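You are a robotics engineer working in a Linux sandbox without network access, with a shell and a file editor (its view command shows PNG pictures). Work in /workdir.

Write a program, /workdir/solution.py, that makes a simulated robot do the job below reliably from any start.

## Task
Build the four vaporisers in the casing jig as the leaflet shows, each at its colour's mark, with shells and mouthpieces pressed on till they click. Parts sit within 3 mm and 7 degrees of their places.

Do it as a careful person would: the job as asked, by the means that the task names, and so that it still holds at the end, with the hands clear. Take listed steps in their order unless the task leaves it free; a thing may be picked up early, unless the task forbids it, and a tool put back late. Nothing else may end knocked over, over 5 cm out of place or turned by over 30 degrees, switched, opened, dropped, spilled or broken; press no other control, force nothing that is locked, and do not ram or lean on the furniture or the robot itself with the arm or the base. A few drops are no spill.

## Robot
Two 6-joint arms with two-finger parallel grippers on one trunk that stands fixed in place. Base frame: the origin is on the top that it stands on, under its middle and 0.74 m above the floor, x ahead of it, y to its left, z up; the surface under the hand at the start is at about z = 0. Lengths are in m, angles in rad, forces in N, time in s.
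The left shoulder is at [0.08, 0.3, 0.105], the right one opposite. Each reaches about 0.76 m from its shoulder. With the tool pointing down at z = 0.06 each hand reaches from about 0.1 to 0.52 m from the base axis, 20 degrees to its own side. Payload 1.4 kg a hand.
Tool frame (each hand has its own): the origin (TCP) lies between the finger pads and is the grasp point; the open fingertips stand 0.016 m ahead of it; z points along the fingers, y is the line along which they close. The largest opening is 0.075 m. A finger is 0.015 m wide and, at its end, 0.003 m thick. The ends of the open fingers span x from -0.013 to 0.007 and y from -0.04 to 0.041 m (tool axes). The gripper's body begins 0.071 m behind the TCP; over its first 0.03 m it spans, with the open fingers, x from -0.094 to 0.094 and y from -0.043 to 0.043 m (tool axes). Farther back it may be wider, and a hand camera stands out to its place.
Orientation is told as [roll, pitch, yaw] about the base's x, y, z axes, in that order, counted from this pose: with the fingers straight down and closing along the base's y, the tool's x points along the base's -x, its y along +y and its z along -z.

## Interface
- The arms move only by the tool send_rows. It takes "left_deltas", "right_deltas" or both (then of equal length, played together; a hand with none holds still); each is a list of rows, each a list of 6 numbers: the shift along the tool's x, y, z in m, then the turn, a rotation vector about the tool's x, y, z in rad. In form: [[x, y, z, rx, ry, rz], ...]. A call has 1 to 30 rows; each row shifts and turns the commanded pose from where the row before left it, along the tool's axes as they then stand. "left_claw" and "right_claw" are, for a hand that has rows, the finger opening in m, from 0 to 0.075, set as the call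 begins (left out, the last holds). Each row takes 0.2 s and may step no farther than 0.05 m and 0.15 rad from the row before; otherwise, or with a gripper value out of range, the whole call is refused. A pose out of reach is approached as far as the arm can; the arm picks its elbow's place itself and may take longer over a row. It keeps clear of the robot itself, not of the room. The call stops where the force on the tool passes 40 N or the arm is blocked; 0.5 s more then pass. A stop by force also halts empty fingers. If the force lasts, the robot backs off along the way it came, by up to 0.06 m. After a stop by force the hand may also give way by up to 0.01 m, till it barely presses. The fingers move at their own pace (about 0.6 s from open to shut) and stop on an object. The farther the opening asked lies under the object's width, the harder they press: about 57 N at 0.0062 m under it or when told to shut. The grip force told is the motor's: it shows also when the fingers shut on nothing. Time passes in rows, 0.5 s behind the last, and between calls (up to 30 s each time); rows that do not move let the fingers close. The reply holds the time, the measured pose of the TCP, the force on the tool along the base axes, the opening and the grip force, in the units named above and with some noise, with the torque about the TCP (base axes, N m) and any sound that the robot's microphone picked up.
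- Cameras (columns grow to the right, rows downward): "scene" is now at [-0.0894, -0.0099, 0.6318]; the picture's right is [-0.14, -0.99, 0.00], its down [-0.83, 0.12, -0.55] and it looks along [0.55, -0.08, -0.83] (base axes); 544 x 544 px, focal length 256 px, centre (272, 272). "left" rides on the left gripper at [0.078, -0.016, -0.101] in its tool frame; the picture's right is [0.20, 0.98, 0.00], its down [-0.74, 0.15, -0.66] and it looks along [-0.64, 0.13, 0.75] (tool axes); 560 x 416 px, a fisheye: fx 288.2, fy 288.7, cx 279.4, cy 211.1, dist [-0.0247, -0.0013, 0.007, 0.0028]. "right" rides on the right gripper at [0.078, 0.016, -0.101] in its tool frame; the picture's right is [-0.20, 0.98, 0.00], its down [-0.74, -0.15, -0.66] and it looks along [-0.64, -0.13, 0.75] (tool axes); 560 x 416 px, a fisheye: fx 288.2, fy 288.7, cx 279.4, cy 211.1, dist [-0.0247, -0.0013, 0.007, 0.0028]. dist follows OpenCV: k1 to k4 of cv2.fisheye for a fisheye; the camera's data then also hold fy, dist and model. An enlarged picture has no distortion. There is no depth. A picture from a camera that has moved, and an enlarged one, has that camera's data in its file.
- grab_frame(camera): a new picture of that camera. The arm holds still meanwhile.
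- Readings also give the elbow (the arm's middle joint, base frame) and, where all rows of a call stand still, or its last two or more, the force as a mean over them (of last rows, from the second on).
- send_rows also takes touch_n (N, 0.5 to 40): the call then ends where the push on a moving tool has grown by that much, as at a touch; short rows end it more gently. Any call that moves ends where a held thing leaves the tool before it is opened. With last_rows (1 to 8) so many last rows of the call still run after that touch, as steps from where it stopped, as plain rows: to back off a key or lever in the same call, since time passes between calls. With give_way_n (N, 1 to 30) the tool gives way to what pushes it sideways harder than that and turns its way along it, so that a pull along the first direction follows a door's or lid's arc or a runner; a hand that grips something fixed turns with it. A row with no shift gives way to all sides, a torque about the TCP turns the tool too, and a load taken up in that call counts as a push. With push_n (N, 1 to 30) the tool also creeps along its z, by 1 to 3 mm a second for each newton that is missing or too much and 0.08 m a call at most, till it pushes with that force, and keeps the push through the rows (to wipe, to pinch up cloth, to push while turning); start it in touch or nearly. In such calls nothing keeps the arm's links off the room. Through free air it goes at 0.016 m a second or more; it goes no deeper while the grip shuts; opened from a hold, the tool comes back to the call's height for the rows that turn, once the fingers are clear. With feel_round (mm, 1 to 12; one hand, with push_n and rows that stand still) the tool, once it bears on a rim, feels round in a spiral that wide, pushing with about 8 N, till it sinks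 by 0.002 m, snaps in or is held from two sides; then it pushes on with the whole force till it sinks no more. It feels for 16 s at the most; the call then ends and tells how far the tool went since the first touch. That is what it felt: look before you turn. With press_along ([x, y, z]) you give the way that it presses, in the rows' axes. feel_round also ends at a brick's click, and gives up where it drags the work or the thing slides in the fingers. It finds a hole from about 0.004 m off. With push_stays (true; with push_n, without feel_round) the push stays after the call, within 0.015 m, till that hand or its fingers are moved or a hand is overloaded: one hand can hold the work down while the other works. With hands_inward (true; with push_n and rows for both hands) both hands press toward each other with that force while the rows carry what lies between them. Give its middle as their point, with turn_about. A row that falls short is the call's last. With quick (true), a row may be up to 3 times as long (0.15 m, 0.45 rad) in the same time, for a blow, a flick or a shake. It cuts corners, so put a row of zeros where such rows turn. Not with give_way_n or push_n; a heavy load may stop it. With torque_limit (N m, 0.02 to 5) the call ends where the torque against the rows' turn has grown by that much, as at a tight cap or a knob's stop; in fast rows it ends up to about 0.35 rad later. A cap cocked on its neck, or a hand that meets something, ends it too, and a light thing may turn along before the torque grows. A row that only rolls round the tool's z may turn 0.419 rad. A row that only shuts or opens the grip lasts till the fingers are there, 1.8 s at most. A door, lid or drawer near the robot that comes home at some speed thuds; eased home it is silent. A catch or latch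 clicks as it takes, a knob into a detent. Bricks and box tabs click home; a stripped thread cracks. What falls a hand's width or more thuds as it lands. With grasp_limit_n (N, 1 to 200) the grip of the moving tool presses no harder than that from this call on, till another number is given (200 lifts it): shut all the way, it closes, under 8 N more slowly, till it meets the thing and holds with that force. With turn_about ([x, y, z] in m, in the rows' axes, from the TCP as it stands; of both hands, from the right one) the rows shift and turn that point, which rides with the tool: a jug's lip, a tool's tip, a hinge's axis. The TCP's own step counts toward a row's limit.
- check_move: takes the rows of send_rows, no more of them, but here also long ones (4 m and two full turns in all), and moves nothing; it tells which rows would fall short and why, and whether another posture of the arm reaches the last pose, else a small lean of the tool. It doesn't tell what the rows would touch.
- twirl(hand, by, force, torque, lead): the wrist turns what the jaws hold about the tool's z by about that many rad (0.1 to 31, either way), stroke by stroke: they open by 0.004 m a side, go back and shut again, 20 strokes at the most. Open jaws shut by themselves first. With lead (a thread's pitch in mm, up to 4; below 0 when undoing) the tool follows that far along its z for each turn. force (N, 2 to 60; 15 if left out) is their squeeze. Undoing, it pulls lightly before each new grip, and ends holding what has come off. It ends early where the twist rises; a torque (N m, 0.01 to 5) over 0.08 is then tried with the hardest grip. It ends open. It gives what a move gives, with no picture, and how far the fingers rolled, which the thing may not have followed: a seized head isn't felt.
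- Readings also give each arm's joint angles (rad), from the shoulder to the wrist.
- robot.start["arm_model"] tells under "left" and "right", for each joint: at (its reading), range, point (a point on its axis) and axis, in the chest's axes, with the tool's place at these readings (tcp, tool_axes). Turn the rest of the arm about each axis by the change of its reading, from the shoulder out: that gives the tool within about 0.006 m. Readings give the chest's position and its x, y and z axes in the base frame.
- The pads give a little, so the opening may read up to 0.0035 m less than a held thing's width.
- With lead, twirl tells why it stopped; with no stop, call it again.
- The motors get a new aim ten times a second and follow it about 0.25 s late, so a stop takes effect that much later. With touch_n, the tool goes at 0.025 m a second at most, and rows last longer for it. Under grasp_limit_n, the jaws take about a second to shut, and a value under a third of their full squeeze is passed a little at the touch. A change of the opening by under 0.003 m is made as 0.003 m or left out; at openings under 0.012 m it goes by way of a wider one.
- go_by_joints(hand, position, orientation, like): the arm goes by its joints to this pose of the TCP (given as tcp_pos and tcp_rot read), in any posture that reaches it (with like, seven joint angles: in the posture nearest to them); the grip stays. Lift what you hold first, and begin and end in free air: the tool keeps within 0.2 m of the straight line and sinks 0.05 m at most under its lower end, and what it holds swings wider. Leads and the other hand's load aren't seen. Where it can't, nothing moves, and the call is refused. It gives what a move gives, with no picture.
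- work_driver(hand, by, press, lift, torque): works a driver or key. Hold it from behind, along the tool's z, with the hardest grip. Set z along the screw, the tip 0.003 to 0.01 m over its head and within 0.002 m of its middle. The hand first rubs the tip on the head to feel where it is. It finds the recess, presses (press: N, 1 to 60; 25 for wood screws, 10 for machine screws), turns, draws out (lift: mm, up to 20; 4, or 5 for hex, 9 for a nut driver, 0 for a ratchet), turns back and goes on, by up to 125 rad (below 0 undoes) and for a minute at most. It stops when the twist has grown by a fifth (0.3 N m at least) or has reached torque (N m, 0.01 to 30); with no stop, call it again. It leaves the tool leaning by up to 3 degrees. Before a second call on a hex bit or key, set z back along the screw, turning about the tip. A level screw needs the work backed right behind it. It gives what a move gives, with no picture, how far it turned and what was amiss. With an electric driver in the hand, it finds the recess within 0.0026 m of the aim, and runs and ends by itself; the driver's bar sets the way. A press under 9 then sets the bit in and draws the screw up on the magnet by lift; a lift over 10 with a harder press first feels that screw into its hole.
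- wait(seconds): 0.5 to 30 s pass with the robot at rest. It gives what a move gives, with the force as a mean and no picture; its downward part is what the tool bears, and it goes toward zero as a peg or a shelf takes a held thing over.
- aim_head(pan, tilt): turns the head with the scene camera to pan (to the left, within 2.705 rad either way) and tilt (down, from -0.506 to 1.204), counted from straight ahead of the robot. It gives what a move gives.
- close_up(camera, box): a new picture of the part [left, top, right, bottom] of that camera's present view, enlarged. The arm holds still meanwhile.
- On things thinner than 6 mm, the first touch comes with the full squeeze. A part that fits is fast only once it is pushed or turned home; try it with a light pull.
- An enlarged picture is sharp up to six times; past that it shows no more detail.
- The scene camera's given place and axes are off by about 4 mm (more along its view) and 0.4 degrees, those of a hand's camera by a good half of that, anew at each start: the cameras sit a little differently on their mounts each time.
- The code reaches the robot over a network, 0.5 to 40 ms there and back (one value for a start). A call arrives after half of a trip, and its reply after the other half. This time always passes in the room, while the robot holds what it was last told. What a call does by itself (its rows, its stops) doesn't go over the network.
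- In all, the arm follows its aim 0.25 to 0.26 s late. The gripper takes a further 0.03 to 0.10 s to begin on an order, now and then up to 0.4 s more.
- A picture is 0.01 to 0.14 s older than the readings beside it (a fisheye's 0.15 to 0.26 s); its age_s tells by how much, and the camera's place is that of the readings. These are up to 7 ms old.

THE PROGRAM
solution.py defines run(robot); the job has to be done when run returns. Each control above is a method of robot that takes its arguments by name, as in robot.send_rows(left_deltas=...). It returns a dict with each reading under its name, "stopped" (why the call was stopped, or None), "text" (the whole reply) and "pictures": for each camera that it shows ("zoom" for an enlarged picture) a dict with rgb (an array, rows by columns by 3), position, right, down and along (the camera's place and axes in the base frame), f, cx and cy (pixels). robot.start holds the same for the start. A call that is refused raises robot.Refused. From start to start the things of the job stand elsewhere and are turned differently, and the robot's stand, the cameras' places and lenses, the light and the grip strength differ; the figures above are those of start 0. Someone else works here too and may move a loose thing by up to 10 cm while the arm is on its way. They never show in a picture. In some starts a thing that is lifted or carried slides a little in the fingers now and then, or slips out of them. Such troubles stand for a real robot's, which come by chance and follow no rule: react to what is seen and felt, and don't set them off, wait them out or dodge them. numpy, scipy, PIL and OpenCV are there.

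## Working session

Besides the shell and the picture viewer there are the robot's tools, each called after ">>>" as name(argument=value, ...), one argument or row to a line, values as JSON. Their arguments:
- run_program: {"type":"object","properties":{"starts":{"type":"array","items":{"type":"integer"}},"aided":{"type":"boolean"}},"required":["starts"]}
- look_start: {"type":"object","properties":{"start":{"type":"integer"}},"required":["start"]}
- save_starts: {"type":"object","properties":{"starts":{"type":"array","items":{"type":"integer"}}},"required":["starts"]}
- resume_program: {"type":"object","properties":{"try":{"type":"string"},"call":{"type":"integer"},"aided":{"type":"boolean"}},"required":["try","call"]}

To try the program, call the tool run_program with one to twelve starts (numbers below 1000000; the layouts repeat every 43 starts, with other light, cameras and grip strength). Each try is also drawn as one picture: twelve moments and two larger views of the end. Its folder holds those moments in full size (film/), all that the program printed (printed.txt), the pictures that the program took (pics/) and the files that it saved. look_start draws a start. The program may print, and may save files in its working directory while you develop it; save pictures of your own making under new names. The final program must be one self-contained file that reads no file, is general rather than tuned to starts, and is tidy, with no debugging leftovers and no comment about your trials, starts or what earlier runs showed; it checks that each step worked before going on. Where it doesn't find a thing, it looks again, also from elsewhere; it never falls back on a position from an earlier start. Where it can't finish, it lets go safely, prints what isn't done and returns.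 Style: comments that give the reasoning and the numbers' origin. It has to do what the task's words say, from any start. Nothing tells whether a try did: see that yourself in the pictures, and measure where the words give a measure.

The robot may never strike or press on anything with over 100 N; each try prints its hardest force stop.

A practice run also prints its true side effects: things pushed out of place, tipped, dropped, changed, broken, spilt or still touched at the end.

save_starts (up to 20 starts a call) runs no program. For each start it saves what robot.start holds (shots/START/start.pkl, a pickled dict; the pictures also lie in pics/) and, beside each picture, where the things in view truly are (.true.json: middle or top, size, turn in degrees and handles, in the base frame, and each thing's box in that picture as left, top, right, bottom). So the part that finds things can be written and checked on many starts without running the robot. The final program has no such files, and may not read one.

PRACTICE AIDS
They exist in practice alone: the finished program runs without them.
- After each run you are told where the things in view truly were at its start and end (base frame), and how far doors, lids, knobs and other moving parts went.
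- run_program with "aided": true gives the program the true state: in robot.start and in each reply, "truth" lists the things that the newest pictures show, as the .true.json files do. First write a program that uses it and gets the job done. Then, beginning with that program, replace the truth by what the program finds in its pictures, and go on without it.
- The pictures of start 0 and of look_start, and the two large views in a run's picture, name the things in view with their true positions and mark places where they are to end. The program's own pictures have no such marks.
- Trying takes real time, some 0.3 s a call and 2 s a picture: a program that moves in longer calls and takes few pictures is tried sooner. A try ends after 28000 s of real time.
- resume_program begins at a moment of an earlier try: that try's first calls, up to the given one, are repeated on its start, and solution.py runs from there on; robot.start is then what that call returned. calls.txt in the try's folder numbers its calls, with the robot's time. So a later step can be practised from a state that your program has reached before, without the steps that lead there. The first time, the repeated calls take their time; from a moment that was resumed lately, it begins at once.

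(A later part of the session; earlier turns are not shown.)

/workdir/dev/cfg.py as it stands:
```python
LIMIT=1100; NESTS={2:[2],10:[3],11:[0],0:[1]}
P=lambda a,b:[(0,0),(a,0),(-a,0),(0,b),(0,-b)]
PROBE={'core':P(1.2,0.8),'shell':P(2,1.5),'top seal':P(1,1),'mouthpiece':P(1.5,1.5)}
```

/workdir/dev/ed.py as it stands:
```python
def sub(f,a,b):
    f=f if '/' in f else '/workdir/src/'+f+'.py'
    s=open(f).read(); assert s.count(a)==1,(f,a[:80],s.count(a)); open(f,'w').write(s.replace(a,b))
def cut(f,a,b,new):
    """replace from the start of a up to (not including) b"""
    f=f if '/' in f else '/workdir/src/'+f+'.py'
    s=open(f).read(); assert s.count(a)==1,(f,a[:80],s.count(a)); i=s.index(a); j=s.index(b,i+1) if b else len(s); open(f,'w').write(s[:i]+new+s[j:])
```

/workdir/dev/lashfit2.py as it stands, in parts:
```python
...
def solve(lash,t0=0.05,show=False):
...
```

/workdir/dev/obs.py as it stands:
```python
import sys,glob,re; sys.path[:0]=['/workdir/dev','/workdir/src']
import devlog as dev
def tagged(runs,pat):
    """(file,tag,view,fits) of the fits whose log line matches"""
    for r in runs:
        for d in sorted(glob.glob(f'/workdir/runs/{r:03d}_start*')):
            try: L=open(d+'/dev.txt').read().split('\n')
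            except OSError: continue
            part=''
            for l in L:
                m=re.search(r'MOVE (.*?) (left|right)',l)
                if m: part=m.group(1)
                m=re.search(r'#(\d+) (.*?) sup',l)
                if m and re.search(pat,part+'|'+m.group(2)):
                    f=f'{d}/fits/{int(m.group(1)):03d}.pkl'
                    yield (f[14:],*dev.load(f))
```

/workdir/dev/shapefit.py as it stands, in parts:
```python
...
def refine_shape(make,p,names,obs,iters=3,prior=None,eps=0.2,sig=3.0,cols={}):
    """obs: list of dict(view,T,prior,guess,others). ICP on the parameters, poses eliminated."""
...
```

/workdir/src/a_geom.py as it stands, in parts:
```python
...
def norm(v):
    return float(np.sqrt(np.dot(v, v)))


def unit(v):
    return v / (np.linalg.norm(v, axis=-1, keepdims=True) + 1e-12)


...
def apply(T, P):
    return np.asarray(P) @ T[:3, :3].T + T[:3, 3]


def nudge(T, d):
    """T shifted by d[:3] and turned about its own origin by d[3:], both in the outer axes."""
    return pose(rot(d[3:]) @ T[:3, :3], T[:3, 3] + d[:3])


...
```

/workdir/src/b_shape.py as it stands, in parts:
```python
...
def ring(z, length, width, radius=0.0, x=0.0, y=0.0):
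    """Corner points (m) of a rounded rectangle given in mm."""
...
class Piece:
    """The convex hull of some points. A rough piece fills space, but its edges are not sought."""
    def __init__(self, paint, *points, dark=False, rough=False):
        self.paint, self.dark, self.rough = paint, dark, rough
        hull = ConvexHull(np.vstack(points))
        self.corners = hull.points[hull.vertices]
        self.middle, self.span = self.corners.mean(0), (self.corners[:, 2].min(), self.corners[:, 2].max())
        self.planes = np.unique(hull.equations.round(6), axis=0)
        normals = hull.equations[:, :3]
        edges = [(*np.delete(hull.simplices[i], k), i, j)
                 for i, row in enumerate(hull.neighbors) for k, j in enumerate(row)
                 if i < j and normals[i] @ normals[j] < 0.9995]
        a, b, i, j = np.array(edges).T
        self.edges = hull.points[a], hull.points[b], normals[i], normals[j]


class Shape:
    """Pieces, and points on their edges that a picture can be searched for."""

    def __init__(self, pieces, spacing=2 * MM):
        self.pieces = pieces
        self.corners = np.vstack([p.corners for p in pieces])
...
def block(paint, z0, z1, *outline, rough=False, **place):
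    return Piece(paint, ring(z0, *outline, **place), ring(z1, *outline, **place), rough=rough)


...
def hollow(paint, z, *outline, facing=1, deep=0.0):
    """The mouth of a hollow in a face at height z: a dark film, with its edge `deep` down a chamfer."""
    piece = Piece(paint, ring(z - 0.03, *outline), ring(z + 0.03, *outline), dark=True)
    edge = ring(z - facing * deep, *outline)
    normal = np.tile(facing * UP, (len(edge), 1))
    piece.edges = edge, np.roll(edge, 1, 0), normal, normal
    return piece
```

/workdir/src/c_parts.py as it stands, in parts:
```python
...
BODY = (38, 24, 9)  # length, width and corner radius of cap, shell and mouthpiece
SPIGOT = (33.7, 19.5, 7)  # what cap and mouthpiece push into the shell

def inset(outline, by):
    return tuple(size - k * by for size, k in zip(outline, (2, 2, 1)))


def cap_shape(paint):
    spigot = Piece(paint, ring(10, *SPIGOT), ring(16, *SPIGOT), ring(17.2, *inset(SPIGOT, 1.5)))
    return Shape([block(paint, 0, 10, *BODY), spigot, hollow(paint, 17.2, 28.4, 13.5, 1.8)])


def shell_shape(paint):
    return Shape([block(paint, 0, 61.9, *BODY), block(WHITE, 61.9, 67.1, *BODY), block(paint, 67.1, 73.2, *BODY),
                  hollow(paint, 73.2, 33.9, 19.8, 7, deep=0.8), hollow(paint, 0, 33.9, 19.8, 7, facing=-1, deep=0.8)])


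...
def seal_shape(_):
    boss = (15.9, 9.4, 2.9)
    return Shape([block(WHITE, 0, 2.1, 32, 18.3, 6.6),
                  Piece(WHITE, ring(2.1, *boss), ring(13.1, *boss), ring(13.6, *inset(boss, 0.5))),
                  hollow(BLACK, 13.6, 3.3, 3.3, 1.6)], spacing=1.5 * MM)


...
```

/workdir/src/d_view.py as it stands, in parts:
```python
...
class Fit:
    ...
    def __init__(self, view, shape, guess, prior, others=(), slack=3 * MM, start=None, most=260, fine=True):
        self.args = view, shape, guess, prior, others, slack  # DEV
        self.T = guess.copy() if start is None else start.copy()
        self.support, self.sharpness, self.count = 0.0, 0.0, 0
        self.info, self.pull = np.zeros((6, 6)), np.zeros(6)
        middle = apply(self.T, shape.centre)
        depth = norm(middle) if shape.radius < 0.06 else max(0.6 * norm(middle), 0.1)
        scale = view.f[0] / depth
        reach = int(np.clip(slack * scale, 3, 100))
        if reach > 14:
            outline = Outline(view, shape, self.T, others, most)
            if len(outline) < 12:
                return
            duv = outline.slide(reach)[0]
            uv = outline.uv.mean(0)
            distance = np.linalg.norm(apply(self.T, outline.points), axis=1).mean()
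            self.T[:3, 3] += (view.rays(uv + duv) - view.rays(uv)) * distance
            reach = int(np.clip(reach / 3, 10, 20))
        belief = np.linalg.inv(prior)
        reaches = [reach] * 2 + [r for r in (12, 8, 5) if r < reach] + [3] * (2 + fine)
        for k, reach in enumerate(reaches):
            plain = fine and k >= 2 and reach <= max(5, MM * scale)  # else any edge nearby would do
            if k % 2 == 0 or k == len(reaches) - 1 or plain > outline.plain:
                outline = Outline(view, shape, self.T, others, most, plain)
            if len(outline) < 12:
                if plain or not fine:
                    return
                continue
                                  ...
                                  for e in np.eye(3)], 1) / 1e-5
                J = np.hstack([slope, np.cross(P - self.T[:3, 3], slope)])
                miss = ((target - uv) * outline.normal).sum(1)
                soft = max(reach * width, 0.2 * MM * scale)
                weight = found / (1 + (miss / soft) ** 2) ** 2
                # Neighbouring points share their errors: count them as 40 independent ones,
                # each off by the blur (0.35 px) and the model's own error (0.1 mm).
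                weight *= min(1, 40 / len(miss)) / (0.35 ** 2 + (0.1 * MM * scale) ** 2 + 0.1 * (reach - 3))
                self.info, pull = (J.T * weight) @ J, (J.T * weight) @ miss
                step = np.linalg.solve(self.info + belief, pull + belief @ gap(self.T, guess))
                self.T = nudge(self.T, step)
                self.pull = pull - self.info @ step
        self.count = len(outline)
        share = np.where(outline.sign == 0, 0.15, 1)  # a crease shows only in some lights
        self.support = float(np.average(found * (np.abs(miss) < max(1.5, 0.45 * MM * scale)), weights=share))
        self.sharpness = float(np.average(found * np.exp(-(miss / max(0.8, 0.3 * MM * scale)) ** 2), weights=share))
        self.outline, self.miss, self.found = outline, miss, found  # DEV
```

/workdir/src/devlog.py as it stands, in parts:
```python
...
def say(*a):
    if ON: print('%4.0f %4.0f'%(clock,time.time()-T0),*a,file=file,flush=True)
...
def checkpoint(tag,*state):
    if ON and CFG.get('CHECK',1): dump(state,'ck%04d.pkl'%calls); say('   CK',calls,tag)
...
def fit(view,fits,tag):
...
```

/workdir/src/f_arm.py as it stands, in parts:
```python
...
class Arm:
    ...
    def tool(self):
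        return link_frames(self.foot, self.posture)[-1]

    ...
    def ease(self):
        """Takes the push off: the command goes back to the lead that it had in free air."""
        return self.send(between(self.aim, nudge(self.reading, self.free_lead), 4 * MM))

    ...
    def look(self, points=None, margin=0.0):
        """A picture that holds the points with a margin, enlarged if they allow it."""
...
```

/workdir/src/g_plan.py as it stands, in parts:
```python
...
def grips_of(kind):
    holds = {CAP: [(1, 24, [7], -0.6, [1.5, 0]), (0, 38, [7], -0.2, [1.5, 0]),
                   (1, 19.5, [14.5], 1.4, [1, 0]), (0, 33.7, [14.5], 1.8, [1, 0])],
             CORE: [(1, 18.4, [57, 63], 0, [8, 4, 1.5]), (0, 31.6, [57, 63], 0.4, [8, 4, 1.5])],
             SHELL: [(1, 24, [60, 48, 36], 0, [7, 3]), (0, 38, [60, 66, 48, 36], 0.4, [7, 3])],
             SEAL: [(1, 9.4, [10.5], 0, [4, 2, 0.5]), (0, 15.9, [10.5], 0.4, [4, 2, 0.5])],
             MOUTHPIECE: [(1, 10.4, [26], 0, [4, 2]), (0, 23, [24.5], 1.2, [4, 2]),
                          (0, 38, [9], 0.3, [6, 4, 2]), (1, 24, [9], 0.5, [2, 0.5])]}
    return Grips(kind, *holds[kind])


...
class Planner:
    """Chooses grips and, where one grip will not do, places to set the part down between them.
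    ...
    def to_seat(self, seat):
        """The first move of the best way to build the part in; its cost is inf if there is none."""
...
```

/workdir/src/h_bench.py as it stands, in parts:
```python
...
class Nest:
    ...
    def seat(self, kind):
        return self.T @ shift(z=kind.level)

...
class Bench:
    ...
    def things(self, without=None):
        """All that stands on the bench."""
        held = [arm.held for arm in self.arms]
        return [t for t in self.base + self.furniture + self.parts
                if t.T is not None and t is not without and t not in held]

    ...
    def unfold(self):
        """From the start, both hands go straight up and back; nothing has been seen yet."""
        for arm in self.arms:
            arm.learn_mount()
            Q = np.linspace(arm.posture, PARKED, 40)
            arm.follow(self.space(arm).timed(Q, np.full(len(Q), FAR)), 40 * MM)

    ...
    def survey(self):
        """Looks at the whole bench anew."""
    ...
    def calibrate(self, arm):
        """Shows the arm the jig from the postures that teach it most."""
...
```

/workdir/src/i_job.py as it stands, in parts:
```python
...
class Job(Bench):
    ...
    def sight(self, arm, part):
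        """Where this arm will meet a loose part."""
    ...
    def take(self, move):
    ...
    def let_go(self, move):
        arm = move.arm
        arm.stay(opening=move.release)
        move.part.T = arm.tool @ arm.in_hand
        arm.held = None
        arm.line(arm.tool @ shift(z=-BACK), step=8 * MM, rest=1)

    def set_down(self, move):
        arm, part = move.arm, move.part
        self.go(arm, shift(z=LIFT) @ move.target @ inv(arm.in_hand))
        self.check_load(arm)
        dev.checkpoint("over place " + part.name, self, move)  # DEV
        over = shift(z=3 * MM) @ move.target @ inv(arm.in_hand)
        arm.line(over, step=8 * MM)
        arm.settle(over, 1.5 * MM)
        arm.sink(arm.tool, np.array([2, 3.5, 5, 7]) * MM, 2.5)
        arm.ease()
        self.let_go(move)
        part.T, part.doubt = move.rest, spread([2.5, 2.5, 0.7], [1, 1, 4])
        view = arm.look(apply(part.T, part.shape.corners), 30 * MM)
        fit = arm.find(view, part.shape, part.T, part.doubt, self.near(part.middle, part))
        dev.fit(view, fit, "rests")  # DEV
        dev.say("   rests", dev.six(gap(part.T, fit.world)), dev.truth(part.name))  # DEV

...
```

View /tmp/m.png

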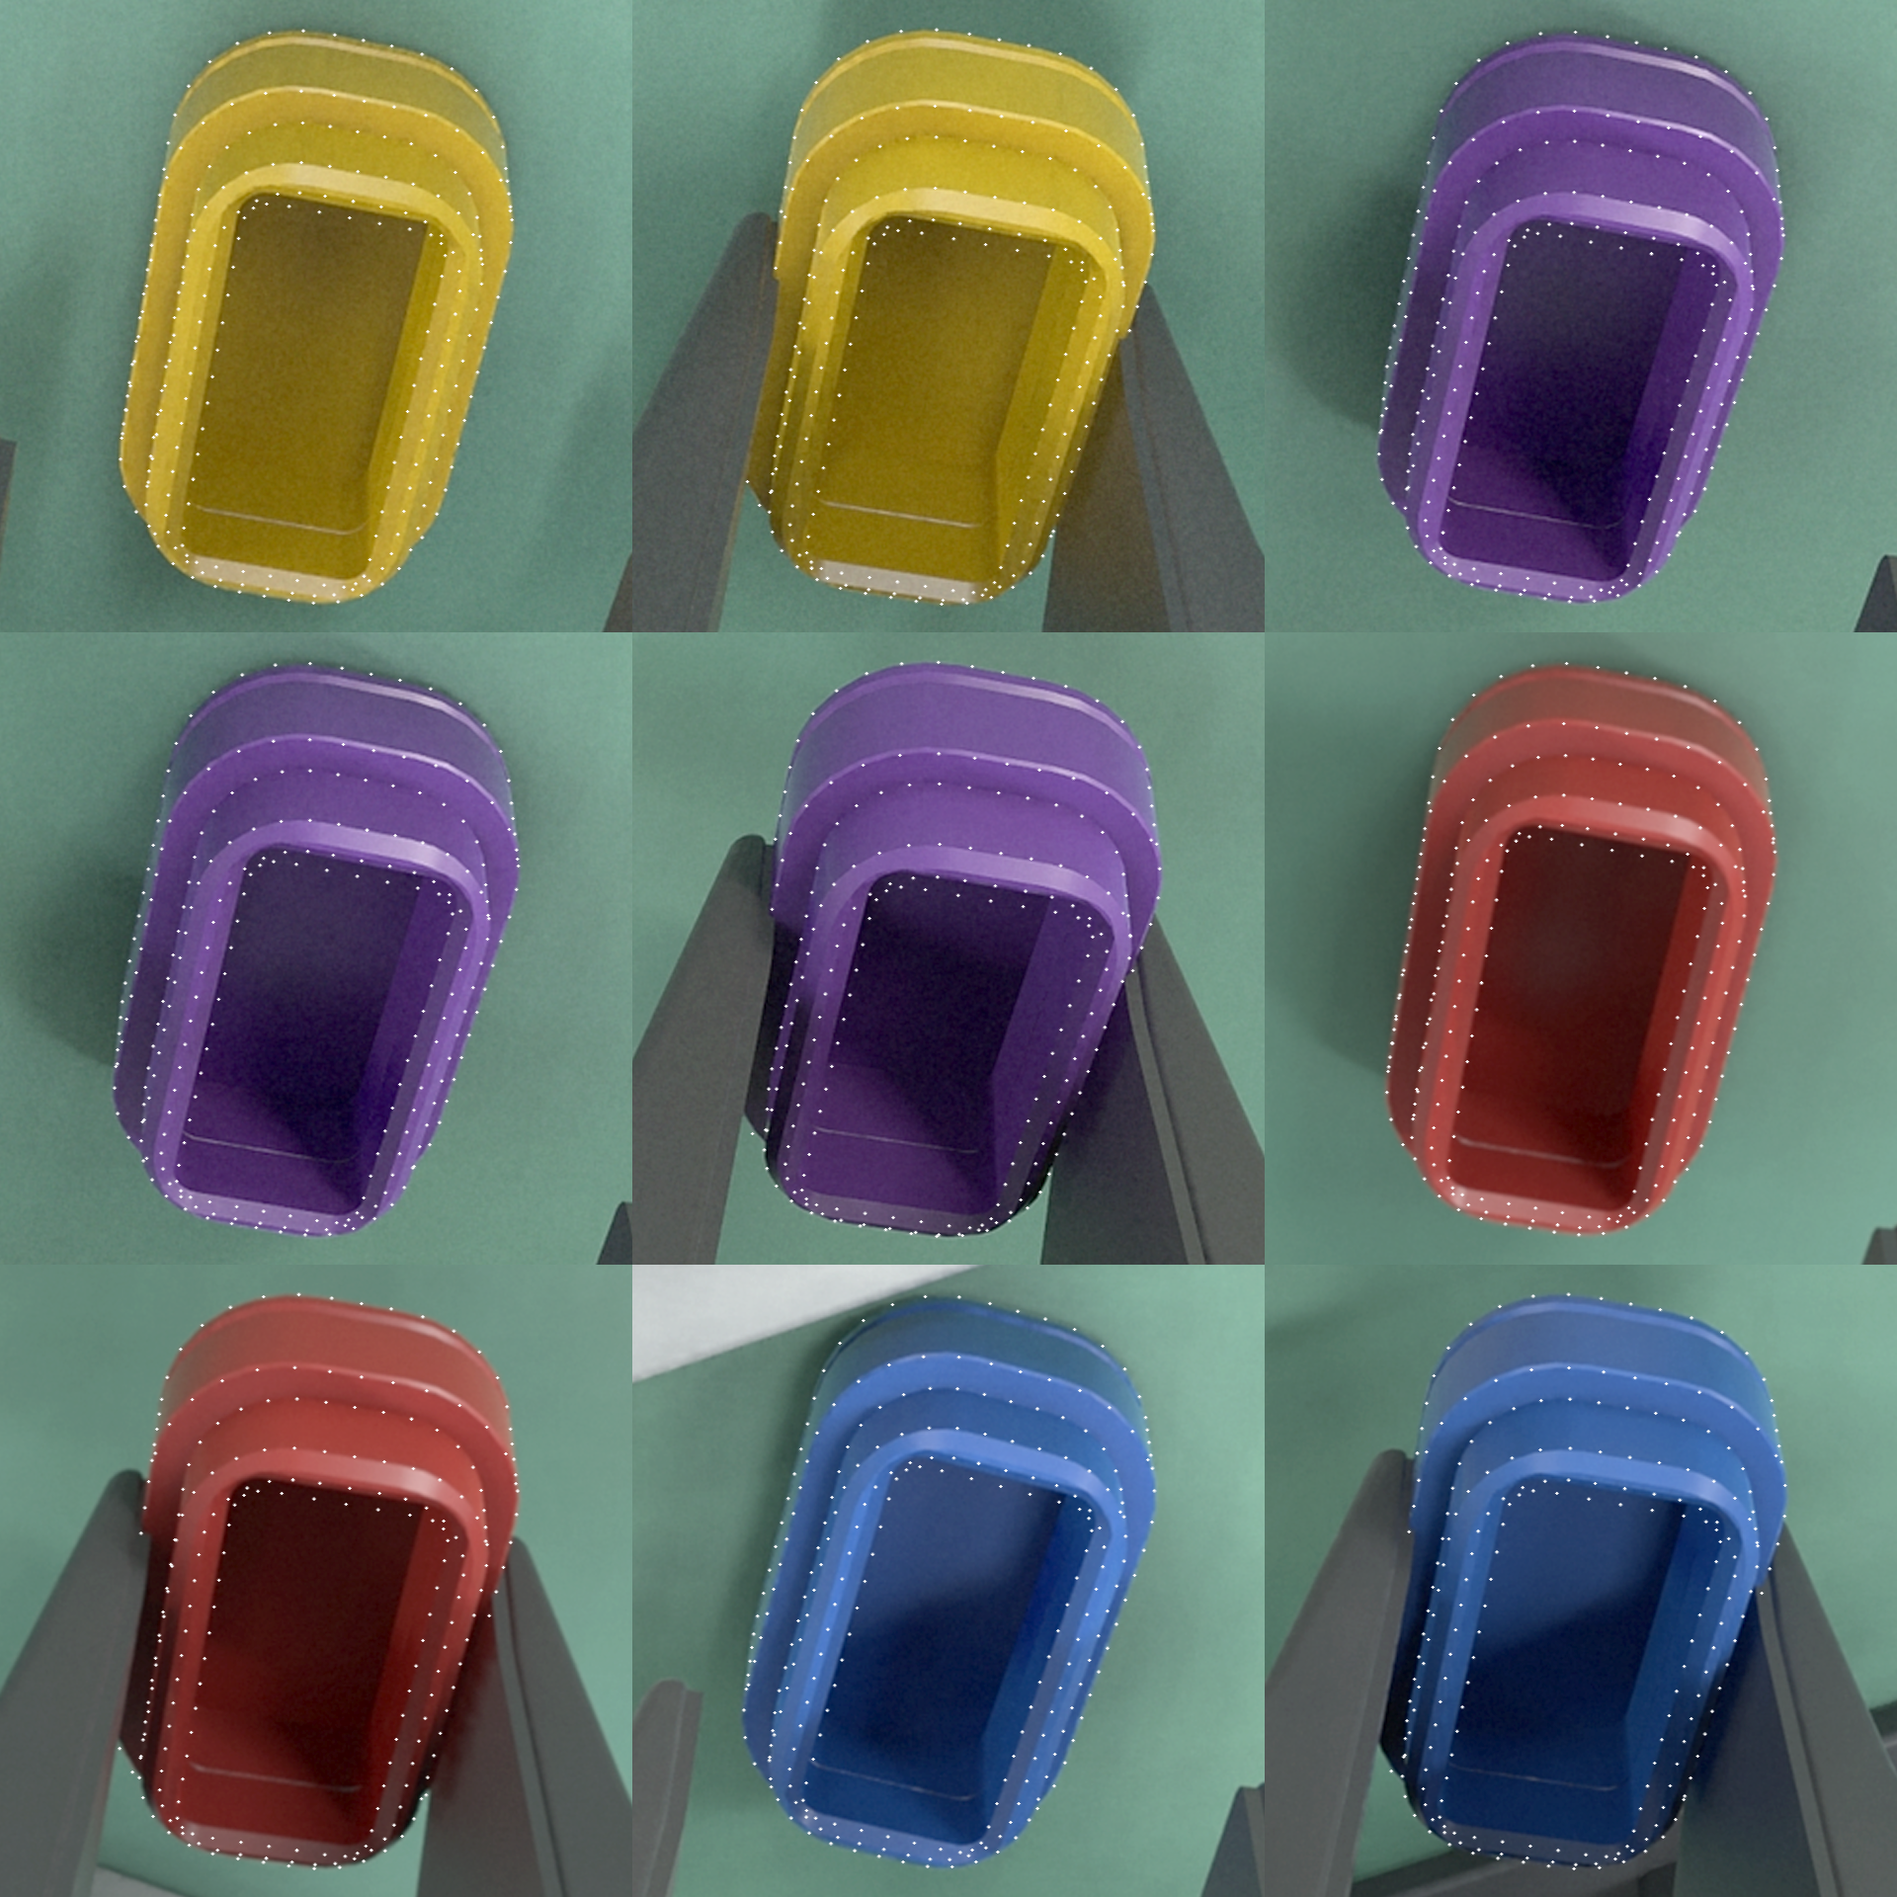

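```bash
cd /workdir && export OMP_NUM_THREADS=1 OPENBLAS_NUM_THREADS=1 && cat > dev/refit.py <<'E'
import sys; sys.path[:0]=['/workdir/dev','/workdir/src']
from obs import *
from shapefit import *
def gather(runs,pat,k=0,minsup=0.6):
    obs=[];cols={}
    for f,tag,view,fits in tagged(runs,pat):
        F=fits[k]
        if F.support<minsup: continue
        obs.append(dict(view=view,T=F.T,guess=F.args[2],prior=F.args[3],others=F.args[4])); cols[id(view)]=int(F.args[1].paints[0])
    return obs,cols
def cap(p,paint):
    S=(p['sl'],p['sw'],p['sr']); B=(p['L'],p['W'],p['R'])
    return Shape([Piece(paint,ring(0,*inset(B,p['cb'])),ring(p['cbh'],*B),ring(p['h'],*B)),
      Piece(paint, ring(p['h'], *S), ring(p['H']-p['ch'], *S), ring(p['H'], *inset(S, p['cw']))), hollow(paint, p['H'], p['hl'], p['hw'], p['hr'],deep=p['deep'])])
def seal(p,_=None):
    boss=(p['bl'],p['bw'],p['br'])
    return Shape([block(WHITE, 0, p['t'], p['L'], p['W'], p['R']), Piece(WHITE, ring(p['t'], *boss), ring(p['H']-0.5, *boss), ring(p['H'], *inset(boss, 0.5))),hollow(BLACK, p['H'], p['d'],p['d'],p['d']/2-.03)], spacing=1.5 * MM)
if __name__=='__main__':
    if 'cap' in sys.argv:
        obs,cols=gather([11,14],r'end cap\|.*(end cap|held)')
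        p=dict(L=38,W=24,R=9,cb=0.8,cbh=0.8,h=10,sl=33.7,sw=19.5,sr=7,H=17,ch=1.2,cw=1.2,hl=28.4,hw=13.5,hr=1.8,deep=1.3)
        refine_shape(cap,p,[k for k in p if k not in('L','W')],obs,iters=4,cols=cols,sig=1.)
    if 'seal' in sys.argv:
        obs,cols=gather([11,14],r'seal\|top seal')
        p=dict(L=32,W=18.3,R=6.6,t=3,bl=15.9,bw=9.4,br=2.9,H=14,d=3.3)
        refine_shape(seal,p,[k for k in p],obs,iters=4,sig=1.)
E
python3 dev/refit.py cap & python3 dev/refit.py seal; wait
```

```text
support 0.93 rms mm 0.096 7
support 0.928 rms mm 0.078 7
support 0.927 rms mm 0.077 7
support 0.926 rms mm 0.078 7
{'L': (32.59, 0.12), 'W': (18.66, 0.05), 'R': (6.92, 0.03), 't': (2.92, 0.06), 'bl': (16.17, 0.1), 'bw': (9.76, 0.08), 'br': (2.97, 0.1), 'H': (13.72, 0.08), 'd': (3.41, 0.05)}
support 0.923 rms mm 0.147 21
support 0.927 rms mm 0.12 21
support 0.923 rms mm 0.113 21
support 0.925 rms mm 0.105 21
{'R': (9.01, 0.06), 'cb': (0.73, 0.34), 'cbh': (0.6, 0.1), 'h': (9.9, 0.08), 'sl': (33.58, 0.07), 'sw': (19.51, 0.03), 'sr': (6.63, 0.06), 'H': (17.4, 0.08), 'ch': (1.53, 0.06), 'cw': (1.04, 0.02), 'hl': (28.97, 0.07), 'hw': (13.95, 0.03), 'hr': (1.76, 0.09), 'deep': (1.41, 0.04)}
```

```bash
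cd /workdir && for d in runs/014_start* runs/011_start*; do awk -v d=${d#runs/} '/MOVE/{m=$4" "$5" "$6" "$(NF-5)" "$(NF-3)" "$(NF-1)} /sharp/{s=$0; sub(/.*surprise/,"",s)} /closing/{c=$4" "$5" "$6} /width/&&!/MOVE/{w=1} /in hand/&&w{w=0; print d,m,"| close",c,"| hand",$5,$6,$7,$8,$9,$10}' $d/dev.txt; done; grep -A8 "CK.*over place" runs/014_start1[01]/dev.txt | grep sink | cut -c1-130
```

```text
014_start0 yellow end cap 24 7 0 | close (0.1 0.5 0.4)mm | hand (0.1 0.3 -1.1)mm (-0.2 0.1 0.1)deg
014_start0 core right cost 18 57 12 | close (-0.9 0.5 -0.4)mm | hand (0.4 -0.1 0.5)mm (0.2 0.3 0.0)deg
014_start0 yellow shell left 24 48 12 | close (-0.5 -0.3 0.3)mm | hand (-0.0 0.5 -1.2)mm (-0.3 -0.2 0.3)deg
014_start0 top seal left 9 10 12 | close (1.3 -1.1 2.3)mm | hand (-1.1 2.0 -1.2)mm (-3.5 1.3 0.7)deg
014_start0 yellow mouthpiece right 38 9 60 | close (-0.8 0.2 0.7)mm | hand (-0.3 -0.4 -0.8)mm (0.2 0.1 0.3)deg
014_start10 purple end cap 24 7 6 | close (-0.5 -0.2 -0.7)mm | hand (0.2 0.4 -0.8)mm (0.2 -0.9 0.2)deg
014_start10 core left cost 18 57 12 | close (-0.1 0.1 -0.0)mm | hand (-1.1 0.3 -0.4)mm (-0.4 -0.1 0.3)deg
014_start10 purple shell left 38 60 42 | close (-0.0 0.4 -0.1)mm | hand (-0.3 -1.2 -1.0)mm (0.8 0.6 1.0)deg
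014_start10 purple shell right 24 60 12 | close (-0.5 -0.6 -0.2)mm | hand (0.2 -0.1 -0.4)mm (-0.3 0.1 -0.0)deg
014_start10 top seal right 9 10 6 | close (0.4 -0.1 -0.1)mm | hand (-1.0 -2.3 -0.0)mm (4.5 2.1 -0.5)deg
014_start10 purple mouthpiece right 10 26 12 | close (0.3 -0.6 -0.5)mm | hand (-0.0 -0.5 1.4)mm (0.6 -0.6 0.5)deg
014_start11 red end cap 24 7 0 | close (0.5 0.4 -0.1)mm | hand (-1.2 0.2 -0.5)mm (-0.7 -0.7 -0.9)deg
014_start11 core left cost 18 57 12 | close (0.1 0.2 -0.5)mm | hand (0.4 0.7 -0.2)mm (-0.8 0.5 0.2)deg
014_start11 red shell left 38 66 54 | close (0.2 0.3 -0.3)mm | hand (6.5 -0.7 16.6)mm (-0.1 13.8 1.3)deg
014_start11 red shell left 24 60 12 | close (0.1 0.6 -0.0)mm | hand (-0.5 0.4 -1.2)mm (-0.1 -0.2 0.2)deg
014_start11 top seal left 9 10 12 | close (0.1 0.0 -1.0)mm | hand (-5.8 2.7 4.4)mm (-4.4 -13.4 0.1)deg
014_start11 red mouthpiece right 38 9 120 | close (-0.7 -0.4 -0.5)mm | hand (-1.0 -0.3 -0.9)mm (0.0 -0.3 0.4)deg
014_start2 blue end cap 24 7 0 | close (0.1 -0.1 -0.8)mm | hand (-1.2 0.4 -1.8)mm (-0.3 -0.7 0.2)deg
011_start0 yellow end cap 20 14 8 | close (-0.2 -1.7 0.8)mm | hand (1.6 0.4 -0.9)mm (-0.7 -0.1 -0.2)deg
011_start0 core right cost 18 57 8 | close (-0.1 -0.8 0.5)mm | hand (-0.7 -1.0 0.3)mm (1.0 0.1 -0.5)deg
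011_start0 yellow shell left 24 48 15 | close (-0.2 -0.0 0.0)mm | hand (0.1 0.5 -0.8)mm (-0.5 0.0 -0.3)deg
011_start0 top seal left 9 10 15 | close (0.2 -0.5 -1.3)mm | hand (0.4 3.5 -0.1)mm (-4.6 1.2 0.5)deg
011_start0 yellow mouthpiece right 38 9 75 | close (1.1 -0.4 0.0)mm | hand (-0.5 -0.3 -0.1)mm (0.4 -0.2 0.0)deg
011_start0 yellow mouthpiece right 23 24 75 | close (-1.4 0.4 0.7)mm | hand (3.9 -0.2 1.2)mm (0.2 2.4 0.0)deg
011_start10 purple end cap 20 14 8 | close (-0.3 0.2 0.1)mm | hand (-0.4 0.4 -1.5)mm (-0.1 -0.8 0.2)deg
011_start10 core left cost 18 57 15 | close (-0.2 0.1 0.3)mm | hand (-0.7 -0.4 0.0)mm (0.2 -0.1 0.1)deg
011_start10 purple shell left 38 60 45 | close (0.1 0.7 -0.1)mm | hand (-0.1 0.2 -0.7)mm (0.1 0.2 -0.2)deg
011_start10 purple shell right 24 60 15 | close (0.5 0.2 -0.1)mm | hand (-0.7 0.4 -1.3)mm (-0.8 -0.0 0.3)deg
011_start10 top seal right 9 10 8 | close (-0.5 0.1 -0.0)mm | hand (0.2 -3.3 -0.1)mm (4.3 1.6 -0.5)deg
011_start10 purple mouthpiece right 10 26 15 | close (1.0 -0.6 -0.1)mm | hand (1.0 -0.3 4.3)mm (0.0 -0.7 0.6)deg
011_start11 red end cap 20 14 8 | close (-0.2 0.1 -0.3)mm | hand (-1.6 -0.4 -0.5)mm (-0.1 -0.9 0.2)deg
011_start11 core right cost 18 57 15 | close (-0.4 0.3 0.3)mm | hand (0.5 -0.3 0.3)mm (0.4 -0.1 -0.0)deg
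011_start11 red shell left 38 66 52 | close (0.2 0.1 -0.4)mm | hand (1.0 -0.1 -0.9)mm (0.1 0.2 0.2)deg
011_start11 red shell left 24 60 15 | close (0.2 -0.1 -0.2)mm | hand (-0.4 -0.2 -0.5)mm (0.5 0.1 0.4)deg
011_start11 top seal left 9 10 8 | close (0.8 -0.4 0.0)mm | hand (-1.0 3.0 0.1)mm (-2.7 -0.4 -0.6)deg
011_start11 red mouthpiece right 38 9 135 | close (-0.0 -0.3 0.2)mm | hand (-1.6 -0.4 -1.4)mm (-0.7 0.3 -0.1)deg
011_start11 red mouthpiece right 23 24 75 | close (-1.5 -0.4 1.3)mm | hand (3.4 -0.3 1.0)mm (0.9 -1.6 0.4)deg
011_start11 red mouthpiece left 10 26 15 | close (-0.5 0.1 -0.4)mm | hand (3.0 -0.1 3.8)mm (0.3 0.2 -0.7)deg
011_start2 blue end cap 20 14 8 | close (-0.4 0.4 -0.2)mm | hand (-0.2 0.4 -0.6)mm (-0.1 -0.7 -0.0)deg
011_start2 core left cost 18 57 8 | close (-0.0 -0.3 -0.4)mm | hand (-0.1 -0.7 0.9)mm (0.6 -0.1 0.5)deg
011_start2 blue shell left 38 60 52 | close (-0.2 0.1 -0.8)mm | hand (0.3 -0.9 -0.0)mm (0.4 0.1 0.9)deg
011_start2 blue shell right 24 60 15 | close (0.2 -0.3 0.0)mm | hand (-0.3 -0.1 -0.4)mm (0.1 0.1 2.2)deg
runs/014_start10/dev.txt- 242  375       sink 2.0 (-0.2 -0.3 -1.7)mm (-0.1 -0.1 -0.1)deg [ 0.4 -0.9  0.3]
runs/014_start10/dev.txt- 242  376       sink 3.5 (-0.6 -0.6 -3.6)mm (-0.1 -0.1 -0.2)deg [-1.   0.4 -1.1]
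runs/014_start10/dev.txt- 243  377       sink 5.0 (-0.6 -0.7 -4.0)mm (0.0 -0.1 -0.1)deg [0.2 1.7 0.6]
runs/014_start10/dev.txt- 244  378       sink 7.0 (-1.2 -1.4 -5.4)mm (-0.1 -0.1 -0.2)deg [ 0.1 -0.9  0.5]
runs/014_start11/dev.txt- 236  380       sink 2.0 (0.8 0.5 -1.4)mm (-0.0 0.1 -0.0)deg [-1.   0.2  0.2]
runs/014_start11/dev.txt- 236  382       sink 3.5 (0.9 0.6 -3.1)mm (-0.0 0.1 -0.1)deg [-0.3  1.  -0.7]
runs/014_start11/dev.txt- 237  383       sink 5.0 (0.9 0.7 -4.3)mm (-0.0 0.1 -0.1)deg [0.1 0.7 0.3]
runs/014_start11/dev.txt- 238  385       sink 7.0 (1.1 0.7 -6.5)mm (-0.0 0.1 -0.2)deg [-0.2  0.1  0.9]
```

```bash
cd /workdir && export OMP_NUM_THREADS=1 OPENBLAS_NUM_THREADS=1 && python3 - <<'E'
import sys; sys.path.insert(0,'dev')
from ed import *
cut('c_parts','def cap_shape','def shell_shape','''def cap_shape(paint):
    return Shape([Piece(paint, ring(0, *inset(BODY, 0.7)), ring(0.6, *BODY), ring(9.9, *BODY)),
                  Piece(paint, ring(9.9, *SPIGOT), ring(15.9, *SPIGOT), ring(17.4, *inset(SPIGOT, 1))),
                  hollow(paint, 17.4, 29, 14, 1.8, deep=1.4)])


''')
sub('c_parts','SPIGOT = (33.7, 19.5, 7)','SPIGOT = (33.6, 19.5, 6.7)')
cut('c_parts','    boss = (15.9','PITCH =','''    boss = (16, 9.6, 2.9)
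    return Shape([block(WHITE, 0, 2.9, 32.2, 18.4, 6.8),
                  Piece(WHITE, ring(2.9, *boss), ring(13.1, *boss), ring(13.6, *inset(boss, 0.5))),
                  hollow(BLACK, 13.6, 3.4, 3.4, 1.65)], spacing=1.5 * MM)


''')
sub('b_shape','''        self.edges = hull.points[a], hull.points[b], normals[i], normals[j]
''','''        self.edges = hull.points[a], hull.points[b], normals[i], normals[j]

    def scaled(self, scale):
        piece = Piece(self.paint, self.corners * scale, dark=self.dark, rough=self.rough)
        a, b, n1, n2 = self.edges
        piece.edges = a * scale, b * scale, unit(n1 / scale), unit(n2 / scale)
        return piece
''')
sub('d_view','''        belief = np.linalg.inv(prior)
''','''        # Light and shade make an outline look some 0.2 mm larger or smaller all round, which
        # passes for a shift along the line of sight. That share is taken out again at the end.
        swell = np.r_[middle * 0.2 * MM / shape.radius, 0, 0, 0]
        belief = np.linalg.inv(prior + np.outer(swell, swell))
''')
sub('d_view','''                self.info, pull = (J.T * weight) @ J, (J.T * weight) @ miss
                step = np.linalg.solve(self.info + belief, pull + belief @ gap(self.T, guess))
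                self.T = nudge(self.T, step)
                self.pull = pull - self.info @ step
''','''                info, pull = (J.T * weight) @ J, (J.T * weight) @ miss
                self.T = nudge(self.T, np.linalg.solve(info + belief, pull + belief @ gap(self.T, guess)))
        self.T = nudge(self.T, -swell * (swell @ belief @ gap(guess, self.T)))
        self.info = info - np.outer(info @ swell, info @ swell) / (1 + swell @ info @ swell)
''')
sub('d_view','self.info, self.pull = np.zeros((6, 6)), np.zeros(6)','self.info = np.zeros((6, 6))')
sub('g_plan','(1, 24, [7], -0.6, [1.5, 0]), (0, 38, [7], -0.2, [1.5, 0])','(1, 24, [7.5], -0.4, [0.5]), (0, 38, [7.5], 0, [0.5])')
sub('g_plan','(1, 9.4, [10.5], 0, [4, 2, 0.5]), (0, 15.9,','(1, 9.6, [10.5], 0, [4, 2, 0.5]), (0, 16,')
sub('i_job','np.array([2, 3.5, 5, 7]) * MM, 2.5)','np.arange(2, 15, 1.5) * MM, 2.5)')
sub('i_job','''        arm.ease()
        self.let_go(move)
        part.T, part.doubt = move.rest''','''        dev.versus(arm, 'touch')  # DEV
        arm.ease()
        self.let_go(move)
        part.T, part.doubt = move.rest''')
open('src/devlog.py','a').write('''def versus(arm,tag):
    """aided: the held part as reckoned, and truly"""
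    from a_geom import apply
    if not CFG.get('VERSUS'): return
    T=arm.tool@arm.in_hand; c=apply(T,arm.held.shape.centre); v=arm.look(apply(T,arm.held.shape.corners),0.02); fit(v,[],tag)
    t=min(ROBOT.last.get('truth') or [],key=lambda t:np.linalg.norm(np.array(t['centre'])-c),default=None)
    if t: say('   versus',tag,(c*1e3).round(1),'tilt %.1f'%np.degrees(np.arccos(T[2,2])),'true',t['centre'],t.get('tilt'))
''')
E
grep -n "\.pull" src/*.py dev/*.py; cat > dev/exp_mouth.py <<'E'
from i_job import *
def run(robot):
    job=Job(robot); job.unfold(); job.survey()
    for arm in job.arms: job.calibrate(arm)
    dev.checkpoint("calibrated", job)
    for part,nest in zip(job.parts[16:],job.nests):
        for _ in range(3):
            try:
                if part.T is None: break
                move=Planner(job.arms,job.things(),part).to_seat(nest.seat(MOUTHPIECE))
                if move.rest is None: dev.say('DONE',part.name,move.cost); break
                dev.say("MOVE", move.part.name, move.arm.hand, "cost %.1f width %.0f height %.0f lean %.0f tilt %.0f" % (move.cost, move.width / MM, move.height / MM, np.arccos(-move.G[2, 2]) / DEG, np.arccos(move.target[2,2])/DEG))
                if job.take(move):
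                    job.set_down(move)
                    if move.rest[2,2]>0.9: break
            except Trouble as t:
                dev.say('TROUBLE',t)
                for a in job.arms: a.held=None
                break
E
echo "LIMIT=700; EXPERIMENT='exp_mouth'; VERSUS=1" > dev/cfg.py; grep -h "missing" runs/01[0-4]*/dev.txt
```

```text
   7   34    #3 scene; missing ['purple end cap']
   7   36    #3 scene; missing []
   7   58    #3 scene; missing ['purple end cap']
   7   61    #3 scene; missing []
   7   59    #3 scene; missing []
   7   50    #3 scene; missing []
   7   59    #3 scene; missing ['purple end cap']
   7   63    #3 scene; missing []
   7   57    #3 scene; missing []
   7   59    #3 scene; missing []
```

>>> run_program(
  starts=[0,1,3,5],
  aided=true,
)

```text
start 0: the program ran to its end; ended at 253 s after 156 calls; force stops 0; side effects: none; picture: runs/015_start0/film.png
truly, at the start (base frame, m): red end cap middle [0.228, 0.257, 0.009], turned -19.0 degrees; padded core middle [0.332, 0.035, 0.028], turned -4.0 degrees; top seal middle [0.137, 0.041, 0.007], turned 33.0 degrees; yellow end cap middle [0.429, 0.241, 0.009], turned -80.0 degrees; padded core middle [0.496, -0.335, 0.04], turned 162.0 degrees; top seal middle [0.155, -0.162, 0.007], turned -119.0 degrees; blue end cap middle [0.142, -0.107, 0.009], turned -76.0 degrees; top seal middle [0.435, -0.059, 0.007], turned 117.0 degrees; purple end cap middle [0.085, -0.011, 0.009], turned 29.0 degrees; padded core middle [0.072, -0.095, 0.04], turned -180.0 degrees; top seal middle [0.153, -0.255, 0.007], turned 76.0 degrees; red shell middle [0.366, 0.114, 0.012], turned -145.0 degrees; red mouthpiece middle [0.375, -0.23, 0.01], turned 26.0 degrees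; yellow shell middle [0.195, 0.197, 0.037], turned -115.0 degrees; yellow mouthpiece middle [0.33, -0.293, 0.01], turned -97.0 degrees; blue shell middle [0.195, 0.12, 0.012], turned -9.0 degrees
truly, at the end (base frame, m): red end cap middle [0.228, 0.257, 0.009], turned -19.0 degrees; padded core middle [0.332, 0.035, 0.028], turned -4.0 degrees; top seal middle [0.137, 0.041, 0.007], turned 33.0 degrees; yellow end cap middle [0.429, 0.241, 0.009], turned -80.0 degrees; padded core middle [0.496, -0.335, 0.04], turned 162.0 degrees; top seal middle [0.155, -0.162, 0.007], turned -119.0 degrees; blue end cap middle [0.142, -0.107, 0.009], turned -76.0 degrees; padded core middle [0.163, -0.359, 0.04], turned -82.0 degrees; top seal middle [0.435, -0.059, 0.007], turned 117.0 degrees; purple end cap middle [0.085, -0.011, 0.009], turned 29.0 degrees; padded core middle [0.072, -0.095, 0.04], turned -180.0 degrees; top seal middle [0.153, -0.255, 0.007], turned 76.0 degrees; red shell middle [0.366, 0.114, 0.012], turned -145.0 degrees; red mouthpiece middle [0.31, -0.45, 0.015], turned 0.0 degrees; yellow shell middle [0.195, 0.197, 0.037], turned -115.0 degrees; yellow mouthpiece middle [0.414, -0.449, 0.015], turned -1.0 degrees

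start 1: the program ran to its end; ended at 186 s after 114 calls; force stops 0; side effects: none; picture: runs/015_start1/film.png
truly, at the start (base frame, m): red end cap middle [0.127, 0.029, 0.009], turned 62.0 degrees; padded core middle [0.384, 0.042, 0.028], turned -2.0 degrees; top seal middle [0.195, -0.313, 0.007], turned 148.0 degrees; yellow end cap middle [0.156, 0.184, 0.009], turned 72.0 degrees; padded core middle [0.399, 0.148, 0.04], turned -153.0 degrees; top seal middle [0.186, -0.061, 0.007], turned 150.0 degrees; blue end cap middle [0.157, 0.293, 0.009], turned -152.0 degrees; padded core middle [0.191, -0.017, 0.04], turned 10.0 degrees; top seal middle [0.173, -0.214, 0.007], turned -124.0 degrees; purple end cap middle [0.454, 0.17, 0.009], turned 128.0 degrees; padded core middle [0.456, -0.188, 0.04], turned -118.0 degrees; top seal middle [0.127, -0.069, 0.007], turned -155.0 degrees; red shell middle [0.476, -0.039, 0.012], turned 4.0 degrees; red mouthpiece middle [0.473, -0.131, 0.01], turned 96.0 degrees; yellow shell middle [0.393, 0.275, 0.012], turned -42.0 degrees; yellow mouthpiece middle [0.405, -0.362, 0.01], turned -108.0 degrees
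truly, at the end (base frame, m): red end cap middle [0.127, 0.029, 0.009], turned 62.0 degrees; padded core middle [0.384, 0.042, 0.028], turned -2.0 degrees; top seal middle [0.195, -0.313, 0.007], turned 148.0 degrees; yellow end cap middle [0.156, 0.184, 0.009], turned 72.0 degrees; padded core middle [0.399, 0.148, 0.04], turned -153.0 degrees; top seal middle [0.186, -0.061, 0.007], turned 150.0 degrees; blue end cap middle [0.157, 0.293, 0.009], turned -152.0 degrees; padded core middle [0.191, -0.017, 0.04], turned 10.0 degrees; top seal middle [0.173, -0.214, 0.007], turned -124.0 degrees; purple end cap middle [0.454, 0.17, 0.009], turned 128.0 degrees; padded core middle [0.456, -0.188, 0.04], turned -118.0 degrees; top seal middle [0.127, -0.069, 0.007], turned -155.0 degrees; red shell middle [0.476, -0.039, 0.012], turned 4.0 degrees; red mouthpiece middle [0.473, -0.131, 0.01], turned 96.0 degrees; yellow shell middle [0.393, 0.275, 0.012], turned -42.0 degrees; yellow mouthpiece middle [0.181, 0.096, 0.015], turned 90.0 degrees

start 3: the program ran to its end; ended at 168 s after 96 calls; force stops 0; side effects: none; picture: runs/015_start3/film.png
truly, at the start (base frame, m): red end cap middle [0.242, 0.093, 0.009], turned -170.0 degrees; padded core middle [0.368, -0.067, 0.04], turned 11.0 degrees; top seal middle [0.474, -0.571, 0.007], turned 142.0 degrees; yellow end cap middle [0.356, -0.221, 0.009], turned -128.0 degrees; padded core middle [0.531, -0.452, 0.04], turned 55.0 degrees; blue end cap middle [0.473, 0.044, 0.009], turned -82.0 degrees; padded core middle [0.379, -0.308, 0.021], turned -71.0 degrees; top seal middle [0.187, -0.231, 0.007], turned -100.0 degrees; purple end cap middle [0.072, 0.077, 0.009], turned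 -153.0 degrees; padded core middle [0.242, -0.228, 0.04], turned -95.0 degrees; top seal middle [0.168, -0.141, 0.007], turned -164.0 degrees; red shell middle [0.453, -0.041, 0.012], turned -156.0 degrees; red mouthpiece middle [0.301, -0.438, 0.01], turned -110.0 degrees; yellow shell middle [0.353, 0.094, 0.012], turned 22.0 degrees; yellow mouthpiece middle [0.446, -0.383, 0.015], turned -124.0 degrees; blue shell middle [0.231, -0.021, 0.012], turned 26.0 degrees
truly, at the end (base frame, m): red end cap middle [0.242, 0.093, 0.009], turned -170.0 degrees; padded core middle [0.368, -0.067, 0.04], turned 11.0 degrees; top seal middle [0.474, -0.571, 0.007], turned 142.0 degrees; yellow end cap middle [0.356, -0.221, 0.009], turned -128.0 degrees; padded core middle [0.531, -0.452, 0.04], turned 55.0 degrees; top seal middle [0.133, -0.385, 0.007], turned -135.0 degrees; blue end cap middle [0.473, 0.044, 0.009], turned -82.0 degrees; padded core middle [0.379, -0.308, 0.021], turned -71.0 degrees; top seal middle [0.187, -0.231, 0.007], turned -100.0 degrees; purple end cap middle [0.072, 0.077, 0.009], turned -153.0 degrees; padded core middle [0.242, -0.228, 0.04], turned -95.0 degrees; top seal middle [0.168, -0.141, 0.007], turned -164.0 degrees; red shell middle [0.453, -0.041, 0.012], turned -156.0 degrees; red mouthpiece middle [0.096, -0.502, 0.015], turned 90.0 degrees; yellow shell middle [0.353, 0.094, 0.012], turned 22.0 degrees; yellow mouthpiece middle [0.446, -0.383, 0.015], turned -124.0 degrees

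start 5: the program ran to its end; ended at 161 s after 82 calls; force stops 0; side effects: none; picture: runs/015_start5/film.png
truly, at the start (base frame, m): red end cap middle [0.087, 0.09, 0.009], turned 35.0 degrees; padded core middle [0.269, -0.09, 0.046], turned 172.0 degrees; top seal middle [0.364, -0.206, 0.007], turned 87.0 degrees; yellow end cap middle [0.47, 0.121, 0.009], turned 6.0 degrees; padded core middle [0.409, 0.0, 0.04], turned 135.0 degrees; top seal middle [0.111, -0.414, 0.007], turned 158.0 degrees; blue end cap middle [0.114, -0.089, 0.009], turned 120.0 degrees; padded core middle [0.158, -0.222, 0.009], turned 94.0 degrees; top seal middle [0.299, -0.545, 0.007], turned -32.0 degrees; purple end cap middle [0.201, -0.11, 0.009], turned -99.0 degrees; padded core middle [0.37, -0.278, 0.04], turned 91.0 degrees; top seal middle [0.205, -0.396, 0.007], turned -8.0 degrees; red shell middle [0.475, -0.088, 0.012], turned 39.0 degrees; red mouthpiece middle [0.477, -0.396, 0.01], turned -54.0 degrees; yellow shell middle [0.32, 0.026, 0.012], turned -17.0 degrees; yellow mouthpiece middle [0.399, -0.567, 0.01], turned 113.0 degrees
truly, at the end (base frame, m): red end cap middle [0.087, 0.09, 0.009], turned 35.0 degrees; padded core middle [0.269, -0.09, 0.046], turned 172.0 degrees; top seal middle [0.364, -0.206, 0.007], turned 87.0 degrees; yellow end cap middle [0.47, 0.121, 0.009], turned 6.0 degrees; padded core middle [0.409, 0.0, 0.04], turned 135.0 degrees; blue end cap middle [0.114, -0.089, 0.009], turned 120.0 degrees; padded core middle [0.158, -0.222, 0.009], turned 94.0 degrees; top seal middle [0.299, -0.545, 0.007], turned -32.0 degrees; purple end cap middle [0.201, -0.11, 0.009], turned -99.0 degrees; padded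 core middle [0.37, -0.278, 0.04], turned 91.0 degrees; top seal middle [0.205, -0.396, 0.007], turned -8.0 degrees; red shell middle [0.475, -0.088, 0.012], turned 39.0 degrees; red mouthpiece middle [0.148, -0.495, 0.015], turned 90.0 degrees; yellow shell middle [0.32, 0.026, 0.012], turned -17.0 degrees; yellow mouthpiece middle [0.143, 0.105, 0.01], turned 51.0 degrees; blue shell middle [0.366, -0.127, 0.037], turned -91.0 degrees
```

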